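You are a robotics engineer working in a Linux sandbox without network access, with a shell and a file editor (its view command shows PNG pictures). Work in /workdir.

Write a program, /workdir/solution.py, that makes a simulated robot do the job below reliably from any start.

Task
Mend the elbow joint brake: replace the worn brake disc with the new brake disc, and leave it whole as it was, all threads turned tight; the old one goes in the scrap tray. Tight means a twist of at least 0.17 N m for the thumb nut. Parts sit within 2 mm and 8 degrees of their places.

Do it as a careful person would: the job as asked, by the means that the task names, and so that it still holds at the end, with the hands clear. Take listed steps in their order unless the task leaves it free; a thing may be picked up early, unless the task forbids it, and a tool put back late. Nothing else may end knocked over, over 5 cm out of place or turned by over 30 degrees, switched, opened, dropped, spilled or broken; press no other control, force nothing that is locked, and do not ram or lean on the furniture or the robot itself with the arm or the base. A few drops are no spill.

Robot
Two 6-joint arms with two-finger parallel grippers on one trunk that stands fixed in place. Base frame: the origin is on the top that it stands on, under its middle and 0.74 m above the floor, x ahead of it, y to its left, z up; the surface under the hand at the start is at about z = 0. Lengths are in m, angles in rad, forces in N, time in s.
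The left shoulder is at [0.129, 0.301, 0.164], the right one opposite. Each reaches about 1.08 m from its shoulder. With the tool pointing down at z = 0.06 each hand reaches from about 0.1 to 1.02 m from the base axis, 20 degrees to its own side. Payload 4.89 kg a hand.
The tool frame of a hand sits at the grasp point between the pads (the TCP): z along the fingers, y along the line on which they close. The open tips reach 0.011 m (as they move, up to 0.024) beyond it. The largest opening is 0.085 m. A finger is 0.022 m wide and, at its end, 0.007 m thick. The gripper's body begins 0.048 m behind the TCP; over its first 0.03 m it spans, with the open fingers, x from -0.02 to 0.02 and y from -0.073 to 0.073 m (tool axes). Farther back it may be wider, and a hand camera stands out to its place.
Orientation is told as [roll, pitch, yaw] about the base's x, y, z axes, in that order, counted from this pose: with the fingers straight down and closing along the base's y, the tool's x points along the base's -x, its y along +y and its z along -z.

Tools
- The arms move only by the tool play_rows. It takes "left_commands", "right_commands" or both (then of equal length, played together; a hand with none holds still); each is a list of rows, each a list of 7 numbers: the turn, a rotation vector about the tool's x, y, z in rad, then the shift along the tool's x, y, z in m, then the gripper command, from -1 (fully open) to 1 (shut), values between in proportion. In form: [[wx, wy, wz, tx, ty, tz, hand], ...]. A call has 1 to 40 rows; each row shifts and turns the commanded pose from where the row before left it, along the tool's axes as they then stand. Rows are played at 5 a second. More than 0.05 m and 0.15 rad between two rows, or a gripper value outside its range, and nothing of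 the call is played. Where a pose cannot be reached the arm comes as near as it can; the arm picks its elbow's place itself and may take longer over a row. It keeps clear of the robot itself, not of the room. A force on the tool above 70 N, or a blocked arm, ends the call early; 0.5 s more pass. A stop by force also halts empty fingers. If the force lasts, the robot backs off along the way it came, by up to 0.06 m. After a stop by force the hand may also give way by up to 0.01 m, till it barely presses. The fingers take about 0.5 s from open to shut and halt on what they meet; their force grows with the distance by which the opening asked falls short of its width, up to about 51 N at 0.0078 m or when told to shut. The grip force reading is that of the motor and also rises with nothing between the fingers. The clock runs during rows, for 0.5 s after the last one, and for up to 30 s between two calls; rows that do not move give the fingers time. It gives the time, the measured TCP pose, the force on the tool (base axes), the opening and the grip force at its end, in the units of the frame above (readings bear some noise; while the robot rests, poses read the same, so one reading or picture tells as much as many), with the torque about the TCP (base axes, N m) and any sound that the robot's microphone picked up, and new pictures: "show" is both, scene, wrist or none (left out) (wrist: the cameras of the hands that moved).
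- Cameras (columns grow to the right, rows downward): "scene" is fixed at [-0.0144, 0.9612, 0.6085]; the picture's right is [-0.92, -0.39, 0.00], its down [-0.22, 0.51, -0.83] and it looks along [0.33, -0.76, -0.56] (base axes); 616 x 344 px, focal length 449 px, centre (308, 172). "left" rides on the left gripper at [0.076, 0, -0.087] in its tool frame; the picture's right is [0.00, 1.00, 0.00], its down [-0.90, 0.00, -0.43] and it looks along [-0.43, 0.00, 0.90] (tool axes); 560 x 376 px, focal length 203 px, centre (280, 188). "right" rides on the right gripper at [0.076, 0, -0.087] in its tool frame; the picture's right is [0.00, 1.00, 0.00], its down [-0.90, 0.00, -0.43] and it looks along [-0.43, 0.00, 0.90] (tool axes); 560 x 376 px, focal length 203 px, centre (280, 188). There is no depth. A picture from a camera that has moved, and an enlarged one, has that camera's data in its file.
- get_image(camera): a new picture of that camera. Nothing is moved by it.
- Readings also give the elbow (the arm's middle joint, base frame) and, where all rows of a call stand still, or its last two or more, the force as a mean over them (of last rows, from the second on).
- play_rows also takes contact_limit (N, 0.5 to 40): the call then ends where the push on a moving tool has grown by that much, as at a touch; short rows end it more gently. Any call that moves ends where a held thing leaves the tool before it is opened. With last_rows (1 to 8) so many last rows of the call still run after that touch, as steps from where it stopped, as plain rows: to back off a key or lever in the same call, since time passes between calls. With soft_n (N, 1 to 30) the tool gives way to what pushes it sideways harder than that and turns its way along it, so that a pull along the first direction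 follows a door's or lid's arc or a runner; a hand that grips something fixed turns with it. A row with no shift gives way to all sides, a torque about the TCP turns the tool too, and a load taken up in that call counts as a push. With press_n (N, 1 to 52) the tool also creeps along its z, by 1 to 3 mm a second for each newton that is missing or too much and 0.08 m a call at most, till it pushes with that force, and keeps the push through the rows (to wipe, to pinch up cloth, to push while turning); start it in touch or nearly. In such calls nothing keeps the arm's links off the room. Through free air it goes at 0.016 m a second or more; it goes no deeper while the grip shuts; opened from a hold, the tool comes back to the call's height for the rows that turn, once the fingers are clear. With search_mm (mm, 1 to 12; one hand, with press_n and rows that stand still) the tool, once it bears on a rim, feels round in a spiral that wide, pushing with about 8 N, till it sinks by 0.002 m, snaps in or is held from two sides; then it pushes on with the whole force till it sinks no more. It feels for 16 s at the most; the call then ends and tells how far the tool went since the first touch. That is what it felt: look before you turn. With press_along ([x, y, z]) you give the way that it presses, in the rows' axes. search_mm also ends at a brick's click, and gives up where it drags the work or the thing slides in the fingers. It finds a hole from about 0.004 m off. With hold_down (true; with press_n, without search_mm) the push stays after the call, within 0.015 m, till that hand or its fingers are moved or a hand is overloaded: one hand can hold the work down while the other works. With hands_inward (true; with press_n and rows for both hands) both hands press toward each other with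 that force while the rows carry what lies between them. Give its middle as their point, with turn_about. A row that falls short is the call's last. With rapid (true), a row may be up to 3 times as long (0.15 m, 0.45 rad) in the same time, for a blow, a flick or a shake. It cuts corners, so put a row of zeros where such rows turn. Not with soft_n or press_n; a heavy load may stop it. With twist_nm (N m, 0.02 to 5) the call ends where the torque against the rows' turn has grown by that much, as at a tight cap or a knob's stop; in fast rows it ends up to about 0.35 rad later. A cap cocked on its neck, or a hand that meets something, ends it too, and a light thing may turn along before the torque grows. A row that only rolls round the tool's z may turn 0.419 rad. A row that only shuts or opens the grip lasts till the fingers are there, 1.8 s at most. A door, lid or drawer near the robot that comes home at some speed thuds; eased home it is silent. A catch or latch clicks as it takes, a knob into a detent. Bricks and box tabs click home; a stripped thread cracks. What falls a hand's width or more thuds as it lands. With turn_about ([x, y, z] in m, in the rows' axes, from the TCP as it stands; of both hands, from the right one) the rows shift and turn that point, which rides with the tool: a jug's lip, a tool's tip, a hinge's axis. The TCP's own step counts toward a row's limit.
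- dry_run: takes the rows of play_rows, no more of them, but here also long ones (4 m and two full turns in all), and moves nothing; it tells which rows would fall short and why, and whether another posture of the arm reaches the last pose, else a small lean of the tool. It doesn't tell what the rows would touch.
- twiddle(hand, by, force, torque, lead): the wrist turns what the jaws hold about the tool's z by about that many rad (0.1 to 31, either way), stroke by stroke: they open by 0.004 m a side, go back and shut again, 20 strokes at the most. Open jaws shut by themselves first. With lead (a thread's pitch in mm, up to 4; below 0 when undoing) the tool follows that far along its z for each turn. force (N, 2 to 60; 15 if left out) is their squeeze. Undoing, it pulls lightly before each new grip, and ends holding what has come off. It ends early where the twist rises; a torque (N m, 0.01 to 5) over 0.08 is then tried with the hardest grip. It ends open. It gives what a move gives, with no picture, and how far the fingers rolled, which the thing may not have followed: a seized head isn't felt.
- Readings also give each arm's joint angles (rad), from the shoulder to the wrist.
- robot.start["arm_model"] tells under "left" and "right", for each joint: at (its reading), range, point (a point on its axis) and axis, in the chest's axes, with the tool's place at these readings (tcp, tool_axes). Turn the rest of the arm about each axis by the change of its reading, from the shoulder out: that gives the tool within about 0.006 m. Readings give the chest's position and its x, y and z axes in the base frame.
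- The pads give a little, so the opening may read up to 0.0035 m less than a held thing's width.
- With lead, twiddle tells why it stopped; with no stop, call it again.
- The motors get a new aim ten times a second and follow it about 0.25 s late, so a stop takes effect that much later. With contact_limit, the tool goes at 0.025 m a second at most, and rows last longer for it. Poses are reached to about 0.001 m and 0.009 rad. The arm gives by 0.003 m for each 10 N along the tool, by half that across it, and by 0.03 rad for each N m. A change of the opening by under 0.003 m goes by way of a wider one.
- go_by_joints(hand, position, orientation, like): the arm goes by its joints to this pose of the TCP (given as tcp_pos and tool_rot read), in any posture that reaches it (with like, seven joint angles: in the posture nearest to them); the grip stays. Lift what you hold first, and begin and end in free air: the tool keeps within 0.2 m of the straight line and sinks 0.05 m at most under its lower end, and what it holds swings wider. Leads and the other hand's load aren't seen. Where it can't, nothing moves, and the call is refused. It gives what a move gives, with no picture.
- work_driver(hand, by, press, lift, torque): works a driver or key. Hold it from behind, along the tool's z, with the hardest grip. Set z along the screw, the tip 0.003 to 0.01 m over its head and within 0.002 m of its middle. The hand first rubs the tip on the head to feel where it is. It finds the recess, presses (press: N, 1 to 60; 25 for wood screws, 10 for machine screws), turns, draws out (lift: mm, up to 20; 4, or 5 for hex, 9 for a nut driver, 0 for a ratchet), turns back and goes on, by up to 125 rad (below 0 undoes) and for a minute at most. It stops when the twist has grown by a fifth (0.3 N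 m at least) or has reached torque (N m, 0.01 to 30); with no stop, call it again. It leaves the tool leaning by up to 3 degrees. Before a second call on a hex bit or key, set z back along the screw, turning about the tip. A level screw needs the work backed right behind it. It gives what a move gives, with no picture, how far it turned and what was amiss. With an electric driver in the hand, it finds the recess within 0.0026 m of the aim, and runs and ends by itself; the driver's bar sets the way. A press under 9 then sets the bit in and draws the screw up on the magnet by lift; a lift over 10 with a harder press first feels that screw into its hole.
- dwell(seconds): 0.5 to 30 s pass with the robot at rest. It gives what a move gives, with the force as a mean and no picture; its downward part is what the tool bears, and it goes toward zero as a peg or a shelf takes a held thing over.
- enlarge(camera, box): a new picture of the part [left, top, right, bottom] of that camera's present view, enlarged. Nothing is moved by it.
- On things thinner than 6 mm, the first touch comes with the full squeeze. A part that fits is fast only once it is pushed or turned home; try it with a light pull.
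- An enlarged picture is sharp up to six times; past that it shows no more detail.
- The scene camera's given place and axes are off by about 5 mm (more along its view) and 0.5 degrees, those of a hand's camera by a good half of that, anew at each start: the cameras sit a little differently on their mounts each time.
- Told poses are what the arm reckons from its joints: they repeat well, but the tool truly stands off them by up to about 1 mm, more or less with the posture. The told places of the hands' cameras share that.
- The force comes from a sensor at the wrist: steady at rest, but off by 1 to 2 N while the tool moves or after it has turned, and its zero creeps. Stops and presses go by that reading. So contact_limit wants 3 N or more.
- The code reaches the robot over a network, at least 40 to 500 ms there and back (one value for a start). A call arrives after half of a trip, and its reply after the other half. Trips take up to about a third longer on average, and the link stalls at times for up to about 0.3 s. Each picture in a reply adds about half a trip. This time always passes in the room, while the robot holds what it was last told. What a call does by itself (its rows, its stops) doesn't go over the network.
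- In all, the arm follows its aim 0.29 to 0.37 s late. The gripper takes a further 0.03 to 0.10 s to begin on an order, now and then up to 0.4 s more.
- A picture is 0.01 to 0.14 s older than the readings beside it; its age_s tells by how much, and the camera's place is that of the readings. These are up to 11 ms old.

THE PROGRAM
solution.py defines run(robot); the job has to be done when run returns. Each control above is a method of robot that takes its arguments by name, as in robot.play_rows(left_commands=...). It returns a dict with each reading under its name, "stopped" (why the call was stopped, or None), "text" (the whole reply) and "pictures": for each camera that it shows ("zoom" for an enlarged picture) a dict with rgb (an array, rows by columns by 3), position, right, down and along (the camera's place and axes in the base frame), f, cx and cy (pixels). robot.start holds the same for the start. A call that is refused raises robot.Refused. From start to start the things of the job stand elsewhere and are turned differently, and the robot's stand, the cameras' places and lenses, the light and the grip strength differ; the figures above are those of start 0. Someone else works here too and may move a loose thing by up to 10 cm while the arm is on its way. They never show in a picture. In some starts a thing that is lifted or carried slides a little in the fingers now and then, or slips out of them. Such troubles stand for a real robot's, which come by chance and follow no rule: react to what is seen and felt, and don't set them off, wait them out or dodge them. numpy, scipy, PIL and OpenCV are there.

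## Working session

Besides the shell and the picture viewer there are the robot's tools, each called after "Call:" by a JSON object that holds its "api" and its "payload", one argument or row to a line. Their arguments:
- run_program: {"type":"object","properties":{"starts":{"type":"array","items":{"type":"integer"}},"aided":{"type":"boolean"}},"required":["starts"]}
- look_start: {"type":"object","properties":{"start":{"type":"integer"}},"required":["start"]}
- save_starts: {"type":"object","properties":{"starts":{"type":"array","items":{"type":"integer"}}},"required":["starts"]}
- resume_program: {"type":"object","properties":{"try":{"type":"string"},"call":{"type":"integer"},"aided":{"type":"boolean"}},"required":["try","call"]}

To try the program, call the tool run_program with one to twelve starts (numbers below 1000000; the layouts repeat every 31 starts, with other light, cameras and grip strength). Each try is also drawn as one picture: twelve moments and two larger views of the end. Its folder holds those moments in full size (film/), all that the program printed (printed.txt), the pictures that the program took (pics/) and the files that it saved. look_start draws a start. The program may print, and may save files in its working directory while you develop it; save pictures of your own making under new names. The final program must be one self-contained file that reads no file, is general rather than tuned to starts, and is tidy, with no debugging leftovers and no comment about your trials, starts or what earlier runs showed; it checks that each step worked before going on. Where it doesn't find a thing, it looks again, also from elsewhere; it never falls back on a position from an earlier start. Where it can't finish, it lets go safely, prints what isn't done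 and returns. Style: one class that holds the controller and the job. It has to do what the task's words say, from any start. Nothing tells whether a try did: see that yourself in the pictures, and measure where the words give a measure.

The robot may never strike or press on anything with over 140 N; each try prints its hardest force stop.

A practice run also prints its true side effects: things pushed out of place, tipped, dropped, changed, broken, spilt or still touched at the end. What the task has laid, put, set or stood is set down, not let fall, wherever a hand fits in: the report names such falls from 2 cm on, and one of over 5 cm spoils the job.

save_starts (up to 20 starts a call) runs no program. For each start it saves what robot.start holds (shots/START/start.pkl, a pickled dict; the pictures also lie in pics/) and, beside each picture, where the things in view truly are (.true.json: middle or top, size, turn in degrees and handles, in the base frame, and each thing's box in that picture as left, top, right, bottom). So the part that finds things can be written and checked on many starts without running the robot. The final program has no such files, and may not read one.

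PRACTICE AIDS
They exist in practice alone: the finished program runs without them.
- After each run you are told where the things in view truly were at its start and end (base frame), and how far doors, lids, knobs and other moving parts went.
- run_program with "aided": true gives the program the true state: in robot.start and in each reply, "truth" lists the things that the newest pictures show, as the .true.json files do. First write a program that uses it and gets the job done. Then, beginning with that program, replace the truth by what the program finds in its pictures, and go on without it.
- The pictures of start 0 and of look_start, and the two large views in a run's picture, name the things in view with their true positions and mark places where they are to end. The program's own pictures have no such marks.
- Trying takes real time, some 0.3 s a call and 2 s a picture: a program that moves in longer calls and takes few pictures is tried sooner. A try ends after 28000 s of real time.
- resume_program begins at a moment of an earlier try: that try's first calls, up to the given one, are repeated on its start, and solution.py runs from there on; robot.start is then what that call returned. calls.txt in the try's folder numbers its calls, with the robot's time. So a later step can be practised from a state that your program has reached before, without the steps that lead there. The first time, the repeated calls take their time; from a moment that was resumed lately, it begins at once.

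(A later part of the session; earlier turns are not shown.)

Call:
{"api": "run_program", "payload": {
  "starts": [0,1,3,5,8,13],
  "aided": true
}}

```text
start 0: the program ran to its end; ended at 1010 s after 815 calls; force stops 0; side effects: none; picture: runs/015_start0/film.png
truly, at the start (base frame, m): new brake disc middle [0.227, 0.371, 0.008], turned 138.0 degrees; joint cover middle [0.273, 0.275, 0.083], turned -90.0 degrees; scrap top [0.292, 0.519, 0.004], turned -69.0 degrees; leaflet middle [0.499, 0.394, 0.133], turned -97.0 degrees; legend plate middle [0.308, -0.01, 0.018], turned -90.0 degrees; red contact block middle [0.213, -0.02, 0.022], turned -90.0 degrees; cable gland middle [0.306, -0.102, 0.01], turned -75.0 degrees; green contact block middle [0.213, -0.065, 0.022], turned -90.0 degrees; red contact block middle [0.213, -0.11, 0.022], turned -90.0 degrees; scrap tray middle [0.292, 0.519, 0.011], turned -69.0 degrees; leaflet middle [0.572, -0.265, 0.133], turned -90.0 degrees
truly, at the end (base frame, m): new brake disc middle [0.273, 0.275, 0.058], turned -150.0 degrees; brake magnet middle [0.273, 0.275, 0.07], turned -90.0 degrees; thumb nut middle [0.273, 0.311, 0.09], turned 47.0 degrees; thumb nut middle [0.273, 0.239, 0.09], turned 48.0 degrees; joint cover middle [0.113, 0.236, 0.039], turned -63.0 degrees; worn brake disc middle [0.292, 0.514, 0.012], turned -111.0 degrees; scrap top [0.292, 0.519, 0.004], turned -69.0 degrees; legend plate middle [0.308, -0.01, 0.018], turned -90.0 degrees; cable gland middle [0.306, -0.102, 0.01], turned -75.0 degrees; leaflet middle [0.572, -0.265, 0.133], turned -90.0 degrees; green contact block middle [0.213, -0.065, 0.022], turned -90.0 degrees; red contact block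 middle [0.213, -0.11, 0.022], turned -90.0 degrees; red contact block middle [0.213, -0.02, 0.022], turned -90.0 degrees
mount: the right arm fell short of its pose: 
mount: the right arm fell short of its pose: 
mount: the magnet slipped out of the fingers
mount: the cover is not to be seen
mount: the cover is not to be seen
mount: the cover is not to be seen
Stopped: the cover is not to be seen. Not done: fit the cover

start 1: the program ran to its end; ended at 635 s after 336 calls; force stops 0; side effects: none; picture: runs/015_start1/film.png
truly, at the start (base frame, m): new brake disc middle [0.187, 0.177, 0.008], turned -172.0 degrees; joint cover middle [0.323, 0.225, 0.083], turned -90.0 degrees; scrap top [0.3, 0.395, 0.004], turned -79.0 degrees; legend plate middle [0.358, -0.06, 0.018], turned -90.0 degrees; leaflet middle [0.521, 0.381, 0.133], turned -94.0 degrees; cable gland middle [0.356, -0.152, 0.01], turned -75.0 degrees; scrap tray middle [0.3, 0.395, 0.011], turned -79.0 degrees; green contact block middle [0.263, -0.115, 0.022], turned -90.0 degrees; red contact block middle [0.263, -0.16, 0.022], turned -90.0 degrees
truly, at the end (base frame, m): new brake disc middle [0.187, 0.177, 0.008], turned -172.0 degrees; brake magnet middle [0.063, 0.206, 0.012], turned -90.0 degrees; thumb nut middle [0.384, 0.106, 0.008], turned -61.0 degrees; thumb nut middle [0.305, 0.106, 0.008], turned -103.0 degrees; joint cover middle [0.183, 0.286, 0.039], turned -57.0 degrees; worn brake disc middle [0.301, 0.393, 0.012], turned -116.0 degrees; scrap top [0.3, 0.395, 0.004], turned -79.0 degrees; legend plate middle [0.358, -0.06, 0.018], turned -90.0 degrees; cable gland middle [0.356, -0.152, 0.01], turned -75.0 degrees; red contact block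 middle [0.263, -0.07, 0.022], turned -90.0 degrees; green contact block middle [0.263, -0.115, 0.022], turned -90.0 degrees; red contact block middle [0.263, -0.16, 0.022], turned -90.0 degrees; leaflet middle [0.622, -0.315, 0.133], turned -90.0 degrees
scrap: the scrap tray is not to be seen
scrap: the scrap tray is not to be seen
scrap: the scrap tray is not to be seen
Stopped: the scrap tray is not to be seen. Not done: put the worn disc in the scrap tray; find the shaft; fit the new disc; fit the magnet; fit the first thumb nut; fit the second thumb nut; fit the cover

start 3: the program ran to its end; ended at 646 s after 409 calls; force stops 0; side effects: none; picture: runs/015_start3/film.png
truly, at the start (base frame, m): new brake disc middle [0.397, 0.372, 0.008], turned -172.0 degrees; joint cover middle [0.323, 0.225, 0.083], turned -90.0 degrees; scrap top [0.331, 0.51, 0.004], turned -122.0 degrees; scrap tray middle [0.331, 0.51, 0.011], turned -122.0 degrees; leaflet middle [0.611, 0.412, 0.133], turned -94.0 degrees; legend plate middle [0.358, -0.06, 0.018], turned -90.0 degrees; red contact block middle [0.263, -0.07, 0.022], turned -90.0 degrees; green contact block middle [0.263, -0.115, 0.022], turned -90.0 degrees; cable gland middle [0.356, -0.152, 0.01], turned -75.0 degrees; red contact block middle [0.263, -0.16, 0.022], turned -90.0 degrees
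truly, at the end (base frame, m): new brake disc middle [0.397, 0.372, 0.008], turned -172.0 degrees; brake magnet middle [0.278, 0.373, 0.012], turned -135.0 degrees; thumb nut middle [0.384, 0.103, 0.008], turned -59.0 degrees; thumb nut middle [0.303, 0.104, 0.008], turned -100.0 degrees; joint cover middle [0.163, 0.226, 0.039], turned -57.0 degrees; worn brake disc middle [0.33, 0.507, 0.012], turned -114.0 degrees; scrap top [0.331, 0.51, 0.004], turned -122.0 degrees; legend plate middle [0.358, -0.06, 0.018], turned -90.0 degrees; cable gland middle [0.356, -0.152, 0.01], turned -75.0 degrees; red contact block middle [0.263, -0.07, 0.022], turned -90.0 degrees; green contact block middle [0.263, -0.115, 0.022], turned -90.0 degrees; red contact block middle [0.263, -0.16, 0.022], turned -90.0 degrees; leaflet middle [0.622, -0.315, 0.133], turned -90.0 degrees
remove: the magnet slipped out of the fingers
scrap: the scrap tray is not to be seen
scrap: the scrap tray is not to be seen
scrap: the scrap tray is not to be seen
Stopped: the scrap tray is not to be seen. Not done: put the worn disc in the scrap tray; find the shaft; fit the new disc; fit the magnet; fit the first thumb nut; fit the second thumb nut; fit the cover

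start 5: the program ran to its end; ended at 794 s after 699 calls; force stops 0; side effects: none; picture: runs/015_start5/film.png
truly, at the start (base frame, m): new brake disc middle [0.105, 0.146, 0.008], turned 75.0 degrees; joint cover middle [0.273, 0.175, 0.083], turned -90.0 degrees; scrap top [0.231, 0.427, 0.004], turned -106.0 degrees; leaflet middle [0.538, 0.364, 0.133], turned -83.0 degrees; scrap tray middle [0.231, 0.427, 0.011], turned -106.0 degrees; legend plate middle [0.308, -0.11, 0.018], turned -90.0 degrees; red contact block middle [0.213, -0.12, 0.022], turned -90.0 degrees; cable gland middle [0.306, -0.202, 0.01], turned -75.0 degrees; green contact block middle [0.213, -0.165, 0.022], turned -90.0 degrees
truly, at the end (base frame, m): new brake disc middle [0.273, 0.175, 0.058], turned 90.0 degrees; brake magnet middle [0.273, 0.175, 0.07], turned -90.0 degrees; thumb nut middle [0.273, 0.211, 0.09], turned 40.0 degrees; thumb nut middle [0.294, -0.073, 0.011], turned -51.0 degrees; joint cover middle [0.133, 0.255, 0.039], turned -58.0 degrees; worn brake disc middle [0.231, 0.426, 0.012], turned -110.0 degrees; scrap top [0.231, 0.427, 0.004], turned -106.0 degrees; legend plate middle [0.308, -0.111, 0.018], turned -56.0 degrees; cable gland middle [0.306, -0.202, 0.01], turned -75.0 degrees; red contact block middle [0.213, -0.12, 0.022], turned -90.0 degrees; green contact block middle [0.213, -0.165, 0.022], turned -90.0 degrees; leaflet middle [0.572, -0.365, 0.133], turned -90.0 degrees
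remove: the second thumb nut slipped out of the fingers
mount: the second thumb nut is not to be seen
mount: the second thumb nut is not to be seen
mount: the second thumb nut is not to be seen
Stopped: the second thumb nut is not to be seen. Not done: fit the second thumb nut; fit the cover

start 8: the program crashed; ended at 439 s after 307 calls; force stops 0; side effects: none; picture: runs/015_start8/film.png
truly, at the start (base frame, m): new brake disc middle [0.067, 0.22, 0.008], turned -53.0 degrees; joint cover middle [0.273, 0.275, 0.083], turned -90.0 degrees; scrap top [0.272, 0.562, 0.004], turned -63.0 degrees; leaflet middle [0.477, 0.412, 0.133], turned -85.0 degrees; scrap tray middle [0.272, 0.562, 0.011], turned -63.0 degrees; legend plate middle [0.308, -0.01, 0.018], turned -90.0 degrees; leaflet middle [0.572, -0.265, 0.133], turned -90.0 degrees; cable gland middle [0.306, -0.102, 0.01], turned -75.0 degrees
truly, at the end (base frame, m): new brake disc middle [0.067, 0.22, 0.008], turned -53.0 degrees; brake magnet middle [0.134, 0.015, 0.012], turned -45.0 degrees; thumb nut middle [0.153, 0.197, 0.008], turned -150.0 degrees; joint cover middle [0.271, 0.158, 0.043], turned -62.0 degrees; worn brake disc middle [0.271, 0.559, 0.012], turned -110.0 degrees; scrap top [0.272, 0.562, 0.004], turned -63.0 degrees; scrap tray middle [0.272, 0.562, 0.011], turned -63.0 degrees; leaflet middle [0.477, 0.412, 0.133], turned -85.0 degrees
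measure_joint: the pictures of the cover do not agree
scrap: the scrap tray is not to be seen
scrap: the scrap tray is not to be seen
Stopped: the right arm fell short of its pose: . Not done: put the worn disc in the scrap tray; find the shaft; fit the new disc; fit the magnet; fit the first thumb nut; fit the second thumb nut; fit the cover
Traceback (most recent call last):
  File "solution.py", line 955, in run
    try: d.run()
         ~~~~~^^
  File "solution.py", line 889, in run
    self.withdraw()
    ~~~~~~~~~~~~~^^
  File "solution.py", line 303, in withdraw
    self.travel(self.around_base(0.48, 0.8, 0.35))
    ~~~~~~~~~~~^^^^^^^^^^^^^^^^^^^^^^^^^^^^^^^^^^^
  File "solution.py", line 260, in travel
    self.play(self.path(self.route(goal), 0.03 if self.held else 0.045))
    ~~~~~~~~~^^^^^^^^^^^^^^^^^^^^^^^^^^^^^^^^^^^^^^^^^^^^^^^^^^^^^^^^^^^
  File "solution.py", line 226, in play
    raise self.Mishap(f'the {self.hand} arm fell short of its pose: {stop}')
<run_path>.BrakeRepair.Mishap: the right arm fell short of its pose:

start 13: the program ran to its end; ended at 1324 s after 1044 calls; force stops 0; side effects: none; picture: runs/015_start13/film.png
truly, at the start (base frame, m): new brake disc middle [0.272, 0.408, 0.008], turned 5.0 degrees; joint cover middle [0.323, 0.225, 0.083], turned -90.0 degrees; scrap top [0.357, 0.524, 0.004], turned -88.0 degrees; scrap tray middle [0.357, 0.524, 0.011], turned -88.0 degrees; legend plate middle [0.358, -0.06, 0.018], turned -90.0 degrees; red contact block middle [0.263, -0.07, 0.022], turned -90.0 degrees; green contact block middle [0.263, -0.115, 0.022], turned -90.0 degrees; cable gland middle [0.356, -0.152, 0.01], turned -75.0 degrees; leaflet middle [0.626, 0.269, 0.133], turned -93.0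 degrees; red contact block middle [0.263, -0.16, 0.022], turned -90.0 degrees
truly, at the end (base frame, m): new brake disc middle [0.323, 0.225, 0.058], turned 30.0 degrees; brake magnet middle [0.323, 0.225, 0.07], turned -90.0 degrees; thumb nut middle [0.323, 0.261, 0.09], turned 6.0 degrees; thumb nut middle [0.323, 0.189, 0.09], turned -89.0 degrees; joint cover middle [0.164, 0.225, 0.039], turned -56.0 degrees; worn brake disc middle [0.356, 0.522, 0.012], turned -115.0 degrees; scrap top [0.357, 0.524, 0.004], turned -88.0 degrees; legend plate middle [0.358, -0.06, 0.018], turned -90.0 degrees; cable gland middle [0.356, -0.152, 0.01], turned -75.0 degrees; red contact block middle [0.263, -0.07, 0.022], turned -90.0 degrees; green contact block middle [0.263, -0.115, 0.022], turned -90.0 degrees; red contact block middle [0.263, -0.16, 0.022], turned -90.0 degrees; leaflet middle [0.622, -0.315, 0.133], turned -90.0 degrees
mount: the magnet is not where it was expected
mount: the cover is not to be seen
mount: the cover is not to be seen
mount: the cover is not to be seen
Stopped: the cover is not to be seen. Not done: fit the cover
```

```bash
cd /workdir && for s in 0 1 3 5 8 13; do echo == $s; grep -E "^STEP|MISHAP|CAL|INHAND" runs/015_start$s/log.txt | cut -c1-170 | sed 's/^STEP //' ; done
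```

```text
== 0
survey [] call 2
measure_joint ['cover', ''] call 12
   CAL cover [273.14, 275.04, 44.0, 0.0, 0.0, 0.0] [-0.71, 0.33, -4.49, 7.64, -0.67, -0.02]
remove ['cover'] call 18
measure_joint ['brake', ''] call 38
   CAL brake [273.34, 274.97, 0.0, 0.0, 0.0, 1565.82] [-0.05, -0.83, 0.04, 5.07, -3.59, -1.14]
remove ['first thumb nut'] call 50
remove ['second thumb nut'] call 123
remove ['magnet'] call 198
scrap [] call 212
measure_shaft [] call 251
mount ['new disc'] call 253
MISHAP call 261 the right arm fell short of its pose: 
MISHAP call 269 the right arm fell short of its pose: 
   INHAND new disc was [-0.12, 0.0, -34.0] [0.2, -0.3, 0.2] seen [-0.17, -0.49, -34.95] [0.2, -0.6, 0.4]
mount ['magnet'] call 297
MISHAP call 313 the magnet slipped out of the fingers
   INHAND magnet was [0.28, -0.0, -27.1] [0.2, 0.2, -0.1] seen [-0.14, -0.36, -27.3] [0.2, -0.1, -0.0]
mount ['first thumb nut'] call 340
   INHAND first thumb nut was [0.19, -0.0, -26.99] [-0.4, -0.2, -165.0] seen [0.41, 0.18, -28.43] [-0.4, -0.5, -165.0]
mount ['second thumb nut'] call 434
   INHAND second thumb nut was [-0.36, -0.0, -27.1] [-0.1, -0.2, -156.5] seen [0.19, 0.23, -27.57] [-0.1, -0.3, -156.5]
mount ['cover'] call 582
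MISHAP call 658 the cover is not to be seen
MISHAP call 736 the cover is not to be seen
MISHAP call 814 the cover is not to be seen
== 1
survey [] call 2
measure_joint ['cover', ''] call 12
   CAL cover [323.47, 225.32, 44.0, 0.0, 0.0, 0.0] [-0.49, -1.57, -2.53, 1.24, 1.06, 0.78]
remove ['cover'] call 18
measure_joint ['brake', ''] call 33
   CAL brake [323.5, 225.27, 0.0, 0.0, 0.0, -1568.86] [-0.32, -2.39, 1.19, 1.54, -0.39, 0.45]
remove ['first thumb nut'] call 45
remove ['second thumb nut'] call 118
remove ['magnet'] call 179
scrap [] call 195
MISHAP call 254 the scrap tray is not to be seen
MISHAP call 294 the scrap tray is not to be seen
MISHAP call 335 the scrap tray is not to be seen
== 3
survey [] call 2
measure_joint ['cover', ''] call 12
   CAL cover [322.32, 224.74, 44.0, 0.0, 0.0, 0.0] [-1.02, 1.37, -1.16, 1.31, 2.03, 1.09]
remove ['cover'] call 18
measure_joint ['brake', ''] call 38
   CAL brake [322.36, 224.58, 0.0, 0.0, 0.0, -1564.39] [-1.41, 0.51, 2.89, 1.11, 3.11, 0.33]
remove ['first thumb nut'] call 50
remove ['second thumb nut'] call 140
remove ['magnet'] call 212
MISHAP call 225 the magnet slipped out of the fingers
scrap [] call 227
MISHAP call 313 the scrap tray is not to be seen
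MISHAP call 360 the scrap tray is not to be seen
MISHAP call 408 the scrap tray is not to be seen
== 5
survey [] call 2
measure_joint ['cover', ''] call 12
   CAL cover [273.64, 174.87, 44.0, 0.0, 0.0, 0.0] [0.2, -2.52, -1.9, -9.34, 4.19, -0.09]
remove ['cover'] call 18
measure_joint ['brake', ''] call 38
   CAL brake [273.55, 174.76, 0.0, 0.0, 0.0, 1570.78] [0.04, -0.9, 3.64, 0.35, 4.94, 0.4]
remove ['first thumb nut'] call 50
remove ['second thumb nut'] call 133
MISHAP call 216 the second thumb nut slipped out of the fingers
remove ['magnet'] call 218
scrap [] call 238
measure_shaft [] call 287
mount ['new disc'] call 289
   INHAND new disc was [-0.26, 0.0, -33.8] [0.1, 0.2, -59.8] seen [-2.15, -0.47, -31.86] [0.1, 0.4, -60.1]
mount ['magnet'] call 318
   INHAND magnet was [0.83, 0.0, -26.8] [-0.0, -0.1, -0.0] seen [0.66, -0.66, -27.12] [0.0, -0.4, -0.0]
mount ['first thumb nut'] call 348
   INHAND first thumb nut was [0.05, -0.0, -27.1] [-0.1, -0.0, -170.6] seen [0.14, 0.74, -27.61] [-0.1, 0.2, -170.6]
mount ['second thumb nut'] call 466
MISHAP call 542 the second thumb nut is not to be seen
MISHAP call 620 the second thumb nut is not to be seen
MISHAP call 698 the second thumb nut is not to be seen
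== 8
survey [] call 2
measure_joint ['cover', ''] call 12
MISHAP call 18 the pictures of the cover do not agree
   CAL cover [271.04, 276.14, 44.0, 0.0, 0.0, 0.0] [14.31, 18.17, -3.72, 75.12, -68.16, -0.07]
remove ['cover'] call 26
measure_joint ['brake', ''] call 41
   CAL brake [271.45, 276.28, 0.0, 0.0, 0.0, 1575.92] [-0.34, 0.53, -5.38, 3.98, -1.38, -0.4]
remove ['first thumb nut'] call 53
remove ['second thumb nut'] call 133
remove ['magnet'] call 214
scrap [] call 229
MISHAP call 291 the scrap tray is not to be seen
MISHAP call 304 the scrap tray is not to be seen
== 13
survey [] call 2
measure_joint ['cover', ''] call 12
   CAL cover [323.29, 225.67, 44.0, 0.0, 0.0, 0.0] [2.41, -1.54, 2.29, -7.02, 0.78, 0.39]
remove ['cover'] call 18
measure_joint ['brake', ''] call 34
   CAL brake [323.3, 225.54, 0.0, 0.0, 0.0, 1570.86] [2.03, -0.72, 7.69, -0.84, 2.4, 0.07]
remove ['first thumb nut'] call 46
remove ['second thumb nut'] call 120
remove ['magnet'] call 202
scrap [] call 222
measure_shaft [] call 278
mount ['new disc'] call 280
   INHAND new disc was [0.03, -0.0, -33.9] [-0.1, -0.2, -59.8] seen [0.08, -0.63, -34.95] [-0.1, -0.4, -60.1]
mount ['magnet'] call 310
MISHAP call 317 the magnet is not where it was expected
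   INHAND magnet was [0.0, 0.0, -26.8] [0.2, -0.0, 0.0] seen [0.28, -0.26, -27.2] [0.2, -0.2, -0.1]
mount ['first thumb nut'] call 344
   INHAND first thumb nut was [-0.03, 0.0, -27.2] [-0.1, -0.2, -152.5] seen [-0.51, 0.04, -28.26] [-0.1, -0.5, -152.5]
mount ['second thumb nut'] call 612
   INHAND second thumb nut was [-0.13, 0.0, -27.0] [0.0, 0.2, -156.0] seen [-1.83, -0.41, -29.12] [0.0, 1.2, -156.0]
mount ['cover'] call 814
MISHAP call 889 the cover is not to be seen
MISHAP call 966 the cover is not to be seen
MISHAP call 1043 the cover is not to be seen
```

```bash
cd /workdir && for s in 0 3 5; do echo == $s; grep -B7 -A1 "MISHAP.*slipped" runs/015_start$s/log.txt | cut -c1-330; done; for s in 0 8; do grep -B2 "MISHAP.*fell short" runs/015_start$s/log.txt | cut -c1-330; done
```

```text
== 0
 307 t456.6 go_down/settle n1  p=[354.0, 155.6, 27.0] r=[0.003, 0.003, 0.778] F=[-0.7, 0.3, -0.7] T=[-0.04, -0.09, 0.01] w=0.078 g=0.1 
 308 t457.6 go_down/settle n1  p=[354.7, 156.0, 27.3] r=[0.002, 0.002, 0.787] F=[-0.6, 0.5, -0.4] T=[-0.08, -0.09, 0.01] w=0.078 g=0.1 
 309 t458.5 go_down/settle n1  p=[354.5, 154.6, 27.2] r=[-0.006, -0.0, 0.787] F=[-0.3, 0.3, -0.5] T=[-0.04, -0.05, 0.01] w=0.078 g=0.0 
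 310 t459.5 go_down/settle n1  p=[354.1, 155.7, 26.2] r=[0.008, -0.005, 0.78] F=[-0.3, 0.0, -0.9] T=[0.0, -0.05, 0.01] w=0.078 g=0.1 
 311 t460.5 go_down/settle n1  p=[354.2, 155.4, 27.2] r=[-0.005, -0.001, 0.778] F=[0.1, 0.0, -0.8] T=[-0.02, 0.02, 0.0] w=0.078 g=0.0 
 312 t462.3 close_on/set_fingers n1  p=[354.2, 155.3, 27.5] r=[-0.005, 0.001, 0.78] F=[-0.5, 0.6, -0.8] T=[0.01, -0.06, 0.01] w=0.0576 g=50.6 
 313 t464.6 mount/travel n13  p=[337.0, 184.4, 160.1] r=[-0.002, 0.002, 0.976] F=[-0.6, 0.5, -0.2] T=[-0.08, -0.07, 0.0] w=0.0 g=37.5 ['stopped in row 9 (right hand): the held thing left the tool; the commanded pose is now the']
MISHAP call 313 the magnet slipped out of the fingers
 314 t465.9 _run_code/set_fingers n1  p=[337.5, 184.0, 160.0] r=[-0.003, 0.003, 0.972] F=[-0.3, -0.1, -0.4] T=[0.02, -0.06, 0.01] w=0.04 g=0.0 
== 3
 218 t410.4 go_down/settle n1  p=[322.2, 224.4, 115.0] r=[0.007, 0.0, 1.574] F=[0.0, 0.1, 0.0] T=[0.01, 0.01, -0.02] w=0.0775 g=0.0 
 219 t411.6 go_down/settle n1  p=[322.3, 224.2, 115.7] r=[-0.007, -0.0, 1.574] F=[-0.2, 0.4, -0.8] T=[-0.03, -0.01, -0.01] w=0.0775 g=0.0 
 220 t414.0 go_down/rise n7 {'contact_limit': 8} p=[322.1, 224.6, 84.8] r=[-0.007, 0.002, 1.574] F=[0.3, -0.2, 0.7] T=[0.04, 0.02, 0.02] w=0.0775 g=0.0 
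 221 t415.1 go_down/settle n1  p=[322.2, 224.5, 85.0] r=[0.0, -0.005, 1.58] F=[0.3, 0.0, 0.3] T=[-0.02, 0.03, 0.02] w=0.0775 g=0.0 
 222 t417.1 close_on/set_fingers n1  p=[322.4, 224.7, 85.1] r=[0.0, -0.003, 1.58] F=[-0.2, 0.3, 0.7] T=[-0.11, -0.06, 0.01] w=0.0577 g=40.6 
 223 t419.1 take/rise n5 {'contact_limit': 30} p=[322.4, 224.2, 110.0] r=[0.0, -0.003, 1.58] F=[-0.1, 0.1, -4.2] T=[-0.01, -0.02, 0.0] w=0.0577 g=40.3 
 225 t423.5 set_down/travel n12  p=[282.3, 365.1, 47.6] r=[-0.003, 0.003, 0.796] F=[3.5, -1.7, -0.7] T=[0.29, 0.44, -0.02] w=0.0 g=33.3 ['heard: thud', 'stopped in row 12 (right hand): the held thing left the tool; the commanded pose is now th']
MISHAP call 225 the magnet slipped out of the fingers
 226 t424.9 _run_code/set_fingers n1  p=[282.3, 365.0, 47.6] r=[-0.003, 0.003, 0.796] F=[3.2, -2.0, -1.9] T=[0.29, 0.44, -0.03] w=0.04 g=0.0 
== 5
 209 t323.7 stroke_start/settle n1  p=[273.1, 139.8, 114.6] r=[-0.001, 0.003, -1.918] F=[-0.1, 0.1, -0.6] T=[0.0, -0.01, -0.01] w=0.0316 g=0.0 
 210 t324.5 stroke_start/settle n1  p=[273.6, 137.9, 114.6] r=[0.004, -0.009, -1.918] F=[-0.6, 0.1, -0.4] T=[-0.02, -0.08, -0.01] w=0.0316 g=0.1 
 211 t325.6 close_on/set_fingers n1  p=[272.9, 138.5, 114.9] r=[0.006, -0.005, -1.917] F=[-2.4, 1.0, 0.2] T=[0.05, 0.09, 0.0] w=0.0227 g=50.5 
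 212 t329.3 unscrew/twist n15  p=[273.1, 138.5, 116.1] r=[0.006, -0.002, -2.4] F=[1.7, 8.3, -4.0] T=[-0.88, 0.52, -0.13] w=0.0227 g=51.2 
 213 t330.3 on_thread/rise n2  p=[273.3, 138.4, 120.3] r=[0.003, -0.004, -2.403] F=[4.2, 7.1, -4.8] T=[-0.87, 0.44, -0.12] w=0.0227 g=51.1 
 214 t332.0 take/rise n5 {'contact_limit': 30} p=[273.2, 138.5, 144.9] r=[0.003, -0.004, -2.405] F=[-0.6, 0.0, -0.6] T=[0.02, -0.09, 0.0] w=0.0227 g=50.8 
 216 t334.1 set_down/travel n21  p=[292.8, 114.6, 160.4] r=[0.007, -0.004, -3.061] F=[0.0, 0.2, -0.2] T=[-0.02, -0.01, 0.01] w=0.0 g=41.0 ['stopped in row 8 (right hand): the held thing left the tool; the commanded pose is now the']
MISHAP call 216 the second thumb nut slipped out of the fingers
 217 t335.2 _run_code/set_fingers n1  p=[292.8, 114.6, 160.4] r=[0.007, -0.004, -3.061] F=[0.1, 0.1, -0.2] T=[0.0, 0.01, 0.01] w=0.04 g=0.0 
   FIT 260 inspect new disc [227.46, 370.98, 0.0] [0.0, 0.0, 17.6] d=[0.04, 0.03, 0.0] share 0.72 TRUE [0.227, 0.371, 0.008] 138.0 {'tilt': 0, 'foot_top_z': [0.0, 0.016]}
 261 t401.9 go_down/settle n1  p=[228.3, 371.2, 71.6] r=[0.004, -0.003, -0.74] F=[-0.5, 1.0, -7.2] T=[-0.19, 0.15, 0.0] w=0.0464 g=0.1 ['right hand out of reach, approached as far as the arm can: row 1 (row 1: the arm would mee']
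MISHAP call 261 the right arm fell short of its pose: 
--
   FIT 267 find new disc [227.56, 371.12, 0.0] [0.0, 0.0, 17.5] d=[0.1, 0.14, 0.0] share 0.69 TRUE [0.227, 0.371, 0.008] 138.0 {'tilt': 0, 'foot_top_z': [0.0, 0.016]}
 269 t413.1 grasp/travel n16  p=[227.3, 371.5, 81.8] r=[-0.005, 0.002, -0.747] F=[-0.4, 0.8, -6.6] T=[-0.16, 0.18, 0.01] w=0.0464 g=0.1 ['right hand out of reach, approached as far as the arm can: row 16 (row 16: the arm would m']
MISHAP call 269 the right arm fell short of its pose: 
```

```bash
cd /workdir && wc -l src/main.py && sed -n 1,330p src/main.py
```

```text
893 src/main.py
"""Mend the elbow joint brake: swap the worn disc for the new one and close the joint again.

A pose is six numbers in the base frame: x, y, z, the lean as a rotation vector about x and y,
and the yaw. A part's pose is that of the middle of its foot. A hand's pose is that of its TCP,
without lean when the fingers point straight down. Lengths are in m, angles in rad.
"""
from types import SimpleNamespace

import cv2
import numpy as np
from scipy.optimize import least_squares
from scipy.spatial.transform import Rotation


class BrakeRepair:
    """The controller of the two arms, their eyes, and the steps of the job."""

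    class Mishap(Exception):
        """A step went wrong; it may be tried again."""

    X, Y, Z, LEAN_X, LEAN_Y, YAW = np.eye(6)
    TOOL_SIGNS = np.array([-1.0, 1.0, -1.0])    # upright hand axes to tool axes
    WRIST_OFFSET = 0.133                        # of the tool from the plane of its arm
    ROLL_RANGE = 2.9                            # of the wrist, to either side
    REACH = (0.21, 0.87)                        # from an arm's base, with the tool upright
    WIDE_OPEN = 0.085
    TRAVEL_HEIGHT = 0.16
    STUD_RADIUS = 0.036                         # from the joint's axis
    THREAD_PITCH = 0.001
    TIGHT = 0.32                                # N m, with a margin over the 0.17 asked for
    CELL, LAYER = 0.005, 0.02                   # of the map of the bench
    BENCH = (np.arange(-0.05, 0.75, CELL), np.arange(-0.3, 0.8, CELL))
    VIEWPOINTS = ((0.30, 0.02, 0.32, 0, 0, 1.57), (0.38, 0.18, 0.30, 0, 0, 3.14),
                  (0.27, 0.31, 0.27, 0, 0, 1.57), (0.17, 0.25, 0.32, 0, 0, 0.0),
                  (0.20, 0.30, 0.28, 0, 0, -1.2))
    MORE_VIEWPOINTS = ((0.42, 0.10, 0.36, 0, 0, 0.6), (0.24, 0.12, 0.36, 0, 0, 2.8),
                       (0.36, 0.26, 0.30, 0, 0, 2.2))

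    def __init__(self, robot):
        self.robot = robot
        self.readings = dict(robot.start)
        self.arms = {}
        for self.hand in ('left', 'right'):
            self.arms[self.hand] = self.describe_arm()
        self.held = None
        self.map = None
        self.joint = None
        self.describe_parts()

    # ---------------------------------------------------------------- what things look like

    def describe_arm(self):
        """Where the present arm stands, and how its camera sits on the hand."""
        start = self.robot.start
        picture, tool = start['pictures'][self.hand], self.tool()
        to_hand = self.frame(tool).inv()
        return SimpleNamespace(
            base=np.add(start['chest position'], start['arm_model'][self.hand]['point'][0])[:2],
            side=1 if self.hand == 'left' else -1, opening=self.WIDE_OPEN, picture=picture,
            camera={'position': to_hand.apply(picture['position'] - tool[:3]),
                    **{axis: to_hand.apply(picture[axis]) for axis in ('right', 'down', 'along')}},
            camera_error=np.zeros(6), mat=None)

    def describe_parts(self):
        """Sizes, grips, colour rings (tone, radii, height) and visible edges of the parts."""
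        def part(name, **features):
            return SimpleNamespace(**{'name': name, 'pose': None, 'mounted': True, 'period': 0,
                                      'in_hand': None, **features})

        def nut(name, side):
            return part(name, side=side, seat=0.0823, height=0.0145, radius=0.0115, grip=0.027,
                        width=0.0228, opening=0.038,
                        rings=(('brass', 0.004, 0.010, 0.0145), ('cool', 0.018, 0.024, 0.007)),
                        edges=np.hstack([self.circle(0.011, 0.0145, 48),
                                         self.circle(0.00413, 0.0145, 24)]))

        def disc(name, tone, around, mounted):
            return part(name, mounted=mounted, seat=0.0497, height=0.016, radius=0.028,
                        grip=0.034, width=0.0281, opening=0.046, period=np.pi / 3,
                        rings=((tone, 0.017, 0.026, 0.007), ('cool', 0.0, 0.012, 0.016),
                               (around, 0.032, 0.040, 0.004)),
                        edges=np.hstack([self.circle(0.0279, 0.0072, 48),
                                         self.circle(0.0138, 0.016, 24),
                                         self.hexagon(0.01845, 0.016), self.hexagon(0.0164, 0.015)]))

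        self.cover = part('cover', seat=0.044, height=0.078, radius=0.0525, grip=0.087,
                          width=0.0355, opening=0.06,
                          rings=(('grey', 0.0, 0.046, 0.06), ('mat', 0.058, 0.068, 0.06)),
                          edges=np.hstack([self.circle(0.0528, 0.060, 96),
                                           self.circle(0.018, 0.078, 24)]))
        coil = np.hstack([self.circle(0.02505, 0.0238, 48), self.circle(0.01786, 0.0238, 36)])
        ears = np.hstack([self.circle(0.0038, 0.0232, 16, self.STUD_RADIUS),
                          self.line((0.032, 0.009), (0.042, 0.009), 0.0232),
                          self.line((0.032, -0.009), (0.042, -0.009), 0.0232),
                          self.line((0.046, -0.005), (0.046, 0.005), 0.0232)])
        self.magnet = part('magnet', seat=0.0582, height=0.024, radius=0.047, grip=0.027,
                           width=0.0576, opening=0.078, period=np.pi,
                           rings=(('warm', 0.019, 0.024, 0.024), ('cool', 0.0, 0.015, 0.024),
                                  ('cool', 0.027, 0.032, 0.024)),
                           edges=np.hstack([coil, ears, ears * (-1, -1, 1)]))
        self.nuts = (nut('first thumb nut', 1), nut('second thumb nut', -1))
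        self.worn_disc = disc('worn disc', 'dark', 'light', True)
        self.new_disc = disc('new disc', 'warm', 'cool', False)
        rim = np.hstack([self.line((-0.045, 0.05), (0.045, 0.05), 0.022, 16),
                         self.line((0.055, -0.04), (0.055, 0.04), 0.022, 16)])
        self.tray = part('scrap tray', mounted=False, height=0.022, radius=0.07, period=np.pi,
                         rings=(('red', 0.0, 0.05, 0.012), ('cool', 0.08, 0.09, 0.012)),
                         edges=np.hstack([rim, rim * (-1, -1, 1)]))
        self.shaft = part('shaft', radius=0.02, height=0.065, period=np.pi / 3,
                          edges=np.hstack([self.hexagon(0.013, 0.0645), self.hexagon(0.016, 0.0626)]))
        on_stud = self.nuts[0].edges + (self.STUD_RADIUS, 0, self.nuts[0].seat)
        self.brake = part('brake', radius=0.055, height=0.09, period=np.pi,
                          edges=np.hstack([coil + (0, 0, self.magnet.seat), on_stud,
                                           on_stud * (-1, -1, 1)]))
        self.parts = (self.cover, *self.nuts, self.magnet, self.worn_disc, self.new_disc)

    @staticmethod
    def circle(radius, height, count, x=0.0):
        """Edges are points, each paired with one a little farther along."""
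        angles = np.linspace(0, 2 * np.pi, count, endpoint=False) + [[0], [0.01]]
        return np.stack([x + radius * np.cos(angles), radius * np.sin(angles),
                         np.full_like(angles, height)], axis=-1)

    @staticmethod
    def line(start, end, height, count=6):
        points = np.linspace((*start, height), (*end, height), count)
        return np.stack([points, points + 0.01 * (points[1] - points[0])])

    @classmethod
    def hexagon(cls, across_flats, height):
        flat = cls.line((across_flats / 2, -0.22 * across_flats),
                        (across_flats / 2, 0.22 * across_flats), height)
        return np.hstack([flat @ Rotation.from_euler('z', k * np.pi / 3).as_matrix()
                          for k in range(6)])

    # ---------------------------------------------------------------- geometry

    @staticmethod
    def wrap(angle, period=2 * np.pi):
        return (angle + period / 2) % period - period / 2

    @staticmethod
    def frame(pose):
        return (Rotation.from_rotvec(pose[..., 3:] * (1, 1, 0))
                * Rotation.from_rotvec(pose[..., 3:] * (0, 0, 1)))

    @staticmethod
    def pose_of(position, frame):
        _, _, z, w = frame.as_quat()
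        yaw = 2 * np.arctan2(z * np.copysign(1, w), abs(w))
        lean = (frame * Rotation.from_euler('z', -yaw)).as_rotvec()
        return np.array([*position, *lean[:2], yaw])

    def compose(self, outer, inner):
        frame = self.frame(outer)
        return self.pose_of(outer[:3] + frame.apply(inner[:3]), frame * self.frame(inner))

    def invert(self, pose):
        frame = self.frame(pose).inv()
        return self.pose_of(-frame.apply(pose[:3]), frame)

    @staticmethod
    def at_height(pose, height):
        return np.array([*pose[:2], height, *pose[3:]])

    @staticmethod
    def apart(one, other):
        return np.linalg.norm(one[..., :2] - other[..., :2], axis=-1)

    def polar(self, pose):
        """Distance and bearing from the arm's base, and the yaw at mid-range of the wrist."""
        x, y = np.moveaxis(pose[..., :2] - self.arm.base, -1, 0)
        distance, bearing = np.hypot(x, y), np.arctan2(y, x)
        offset = np.arcsin(np.minimum(self.WRIST_OFFSET / np.maximum(distance, 1e-6), 1))
        return distance, bearing, bearing + self.arm.side * offset

    def roll(self, pose):
        return self.wrap(pose[..., 5] - self.polar(pose)[2])

    def rolled(self, pose, roll, height):
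        """The upright hand pose over a place, with the wrist so far from mid-range."""
        return np.array([*pose[:2], height, 0, 0, self.polar(pose)[2] + roll])

    def around_base(self, distance, bearing, height):
        place = self.arm.base + distance * np.array([np.cos(bearing), np.sin(bearing)])
        return self.rolled(place, 0, height)

    def in_reach(self, pose, hand):
        return self.REACH[0] <= self.apart(pose, self.arms[hand].base) <= self.REACH[1]

    # ---------------------------------------------------------------- controller

    @property
    def arm(self):
        return self.arms[self.hand]

    def reading(self, name):
        return np.array(self.readings[f'{self.hand}_{name}'])

    def tool(self):
        return self.pose_of(self.reading('tcp_pos'),
                            Rotation.from_euler('xyz', self.reading('tool_rot')))

    def call(self, control, **arguments):
        reply = getattr(self.robot, control)(**arguments)
        self.readings.update(reply)
        return reply

    def commands(self, rows):
        grip = 1 - 2 * self.arm.opening / self.WIDE_OPEN
        return {f'{self.hand}_commands': [[*map(float, row), float(grip)] for row in rows]}

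    def play(self, rows, **options):
        """Play rows; tell whether the touch or twist given in the options ended them."""
        for first in range(0, len(rows), 40):
            reply = self.call('play_rows', **self.commands(rows[first:first + 40]), **options)
            stop = reply['stopped'] or ''
            if self.held and ('left the tool' in stop
                              or self.reading('grip_width') < self.held.width - 0.005):
                part, self.held = self.held, None
                part.pose = self.rolled(self.tool(), 0, 0)
                raise self.Mishap(f'the {part.name} slipped out of the fingers')
            if stop and ('contact_limit' in options or 'twist_nm' in options):
                return True
            if stop or 'out of reach' in reply['text']:
                raise self.Mishap(f'the {self.hand} arm fell short of its pose: {stop}')
        return False

    def path(self, waypoints, pace=0.045, turn=0.145):
        """Rows from the measured pose through the waypoints, in arcs round the arm's base."""
        rows, start = [], self.tool()
        for goal in waypoints:
            ends = [(*self.polar(pose)[:2], *pose[2:5], self.roll(pose)) for pose in (start, goal)]
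            for count in range(1, 200):
                poses = np.linspace(*ends, count + 1)
                poses[:, :2] = self.arm.base + poses[:, :1] * np.c_[np.cos(poses[:, 1]),
                                                                    np.sin(poses[:, 1])]
                poses[:, 5] += self.polar(poses)[2]
                back = self.frame(poses[:-1]).inv()
                turns = (back * self.frame(poses[1:])).as_rotvec()
                shifts = back.apply(np.diff(poses[:, :3], axis=0))
                if (np.linalg.norm(turns, axis=1).max() <= turn
                        and np.linalg.norm(shifts, axis=1).max() <= pace):
                    break
            rows += list(np.hstack([turns * self.TOOL_SIGNS, shifts * self.TOOL_SIGNS]))
            start = goal
        return rows

    def route(self, goal):
        """Waypoints to the goal that lead over everything on the bench."""
        here = self.tool()
        if self.apart(here, goal) < 0.015 and abs(self.roll(goal) - self.roll(here)) < 0.2:
            return [goal]
        height = max(self.TRAVEL_HEIGHT, self.held.grip + 0.11 if self.held else 0)
        up = [self.at_height(here, height)] if here[2] < height - 0.003 else []
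        over = [self.at_height(goal, height)] if goal[2] < height else []
        return [*up, *over, goal]

    def travel(self, goal):
        self.play(self.path(self.route(goal), 0.03 if self.held else 0.045))

    def can_reach(self, goal):
        rows = self.path(self.route(goal), 0.15, 0.6)
        return 'fall short' not in self.robot.dry_run(**self.commands(rows))['text']

    def settle(self, goal):
        """Take out what is left between the measured pose and the goal."""
        for _ in range(5):
            error = goal - self.tool()
            if (np.hypot(*error[:2]) < 0.0003 and abs(error[2]) < 0.0008
                    and max(*abs(error[3:5]), abs(self.wrap(error[5]))) < 0.006):
                return
            self.play(self.path([goal]))

    def rise(self, distance, pace=0.005, **options):
        """Move straight up, or down if the distance is negative."""
        count = int(np.ceil(abs(distance) / pace))
        step = self.frame(self.tool()).inv().apply([0, 0, distance / count]) * self.TOOL_SIGNS
        return self.play([(0, 0, 0, *step)] * count, **options)

    def twist(self, angle, rise=0.0, pace=0.41, **options):
        """Roll the tool anticlockwise as seen from above, rising evenly as it goes."""
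        count = int(np.ceil(abs(angle) / pace))
        return self.play([(0, 0, -angle / count, 0, 0, -rise / count)] * count, **options)

    def set_fingers(self, opening):
        self.arm.opening = opening
        self.play([np.zeros(6)])

    def use(self, hand):
        """Let this hand work; the other arm makes room first."""
        if hand == self.hand:
            return
        self.withdraw()
        self.hand = hand
        if hand == 'left':
            self.play(self.path([self.around_base(0.28, 0.3, 0.38)]))

    def withdraw(self):
        """Take the working hand up and away from the work."""
        here = self.tool()
        if self.hand == 'right':
            self.travel(self.around_base(0.48, 0.8, 0.35))
        else:
            distance, bearing, _ = self.polar(here)
            self.travel(self.around_base(distance, bearing, 0.4))
            self.play(self.path([self.around_base(0.45, 2.55, 0.4)]))

    # ---------------------------------------------------------------- pictures

    def picture(self, pose=None, part=None):
        """A picture of the hand's camera: all it sees, or enlarged round a part at a pose."""
        if part is None:
            picture = dict(self.call('get_image', camera=self.hand)['pictures'][self.hand])
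        else:
            reply = self.call('enlarge', camera=self.hand, box=self.box(pose, part))
            picture = dict(reply['pictures']['zoom'])
        picture['arm'] = self.arm
        logs = np.log(cv2.GaussianBlur(picture['rgb'].astype(np.float32), (0, 0), 0.7) + 8)
        if part is None or self.arm.mat is None:
            green = (2 * logs[..., 1] - logs[..., 0] - logs[..., 2] > 0.16) & (logs[..., 1] > 4)
            if green.mean() > 0.05 or self.arm.mat is None:
                self.arm.mat = np.median(logs[green] if green.any() else logs[0], axis=0)
        logs -= self.arm.mat
        red, blue = logs[..., 0] - logs[..., 1], logs[..., 2] - logs[..., 1]
        light = logs.mean(axis=-1)
        picture['colour'] = np.dstack([1.5 * red, 1.5 * blue, light])
        warmth = red - blue
        mat = (red + blue < 0.12) & (abs(warmth) < 0.15) & (light > -0.6)
        grey = ~mat & (abs(warmth) < 0.12) & (red < 0.25)
```

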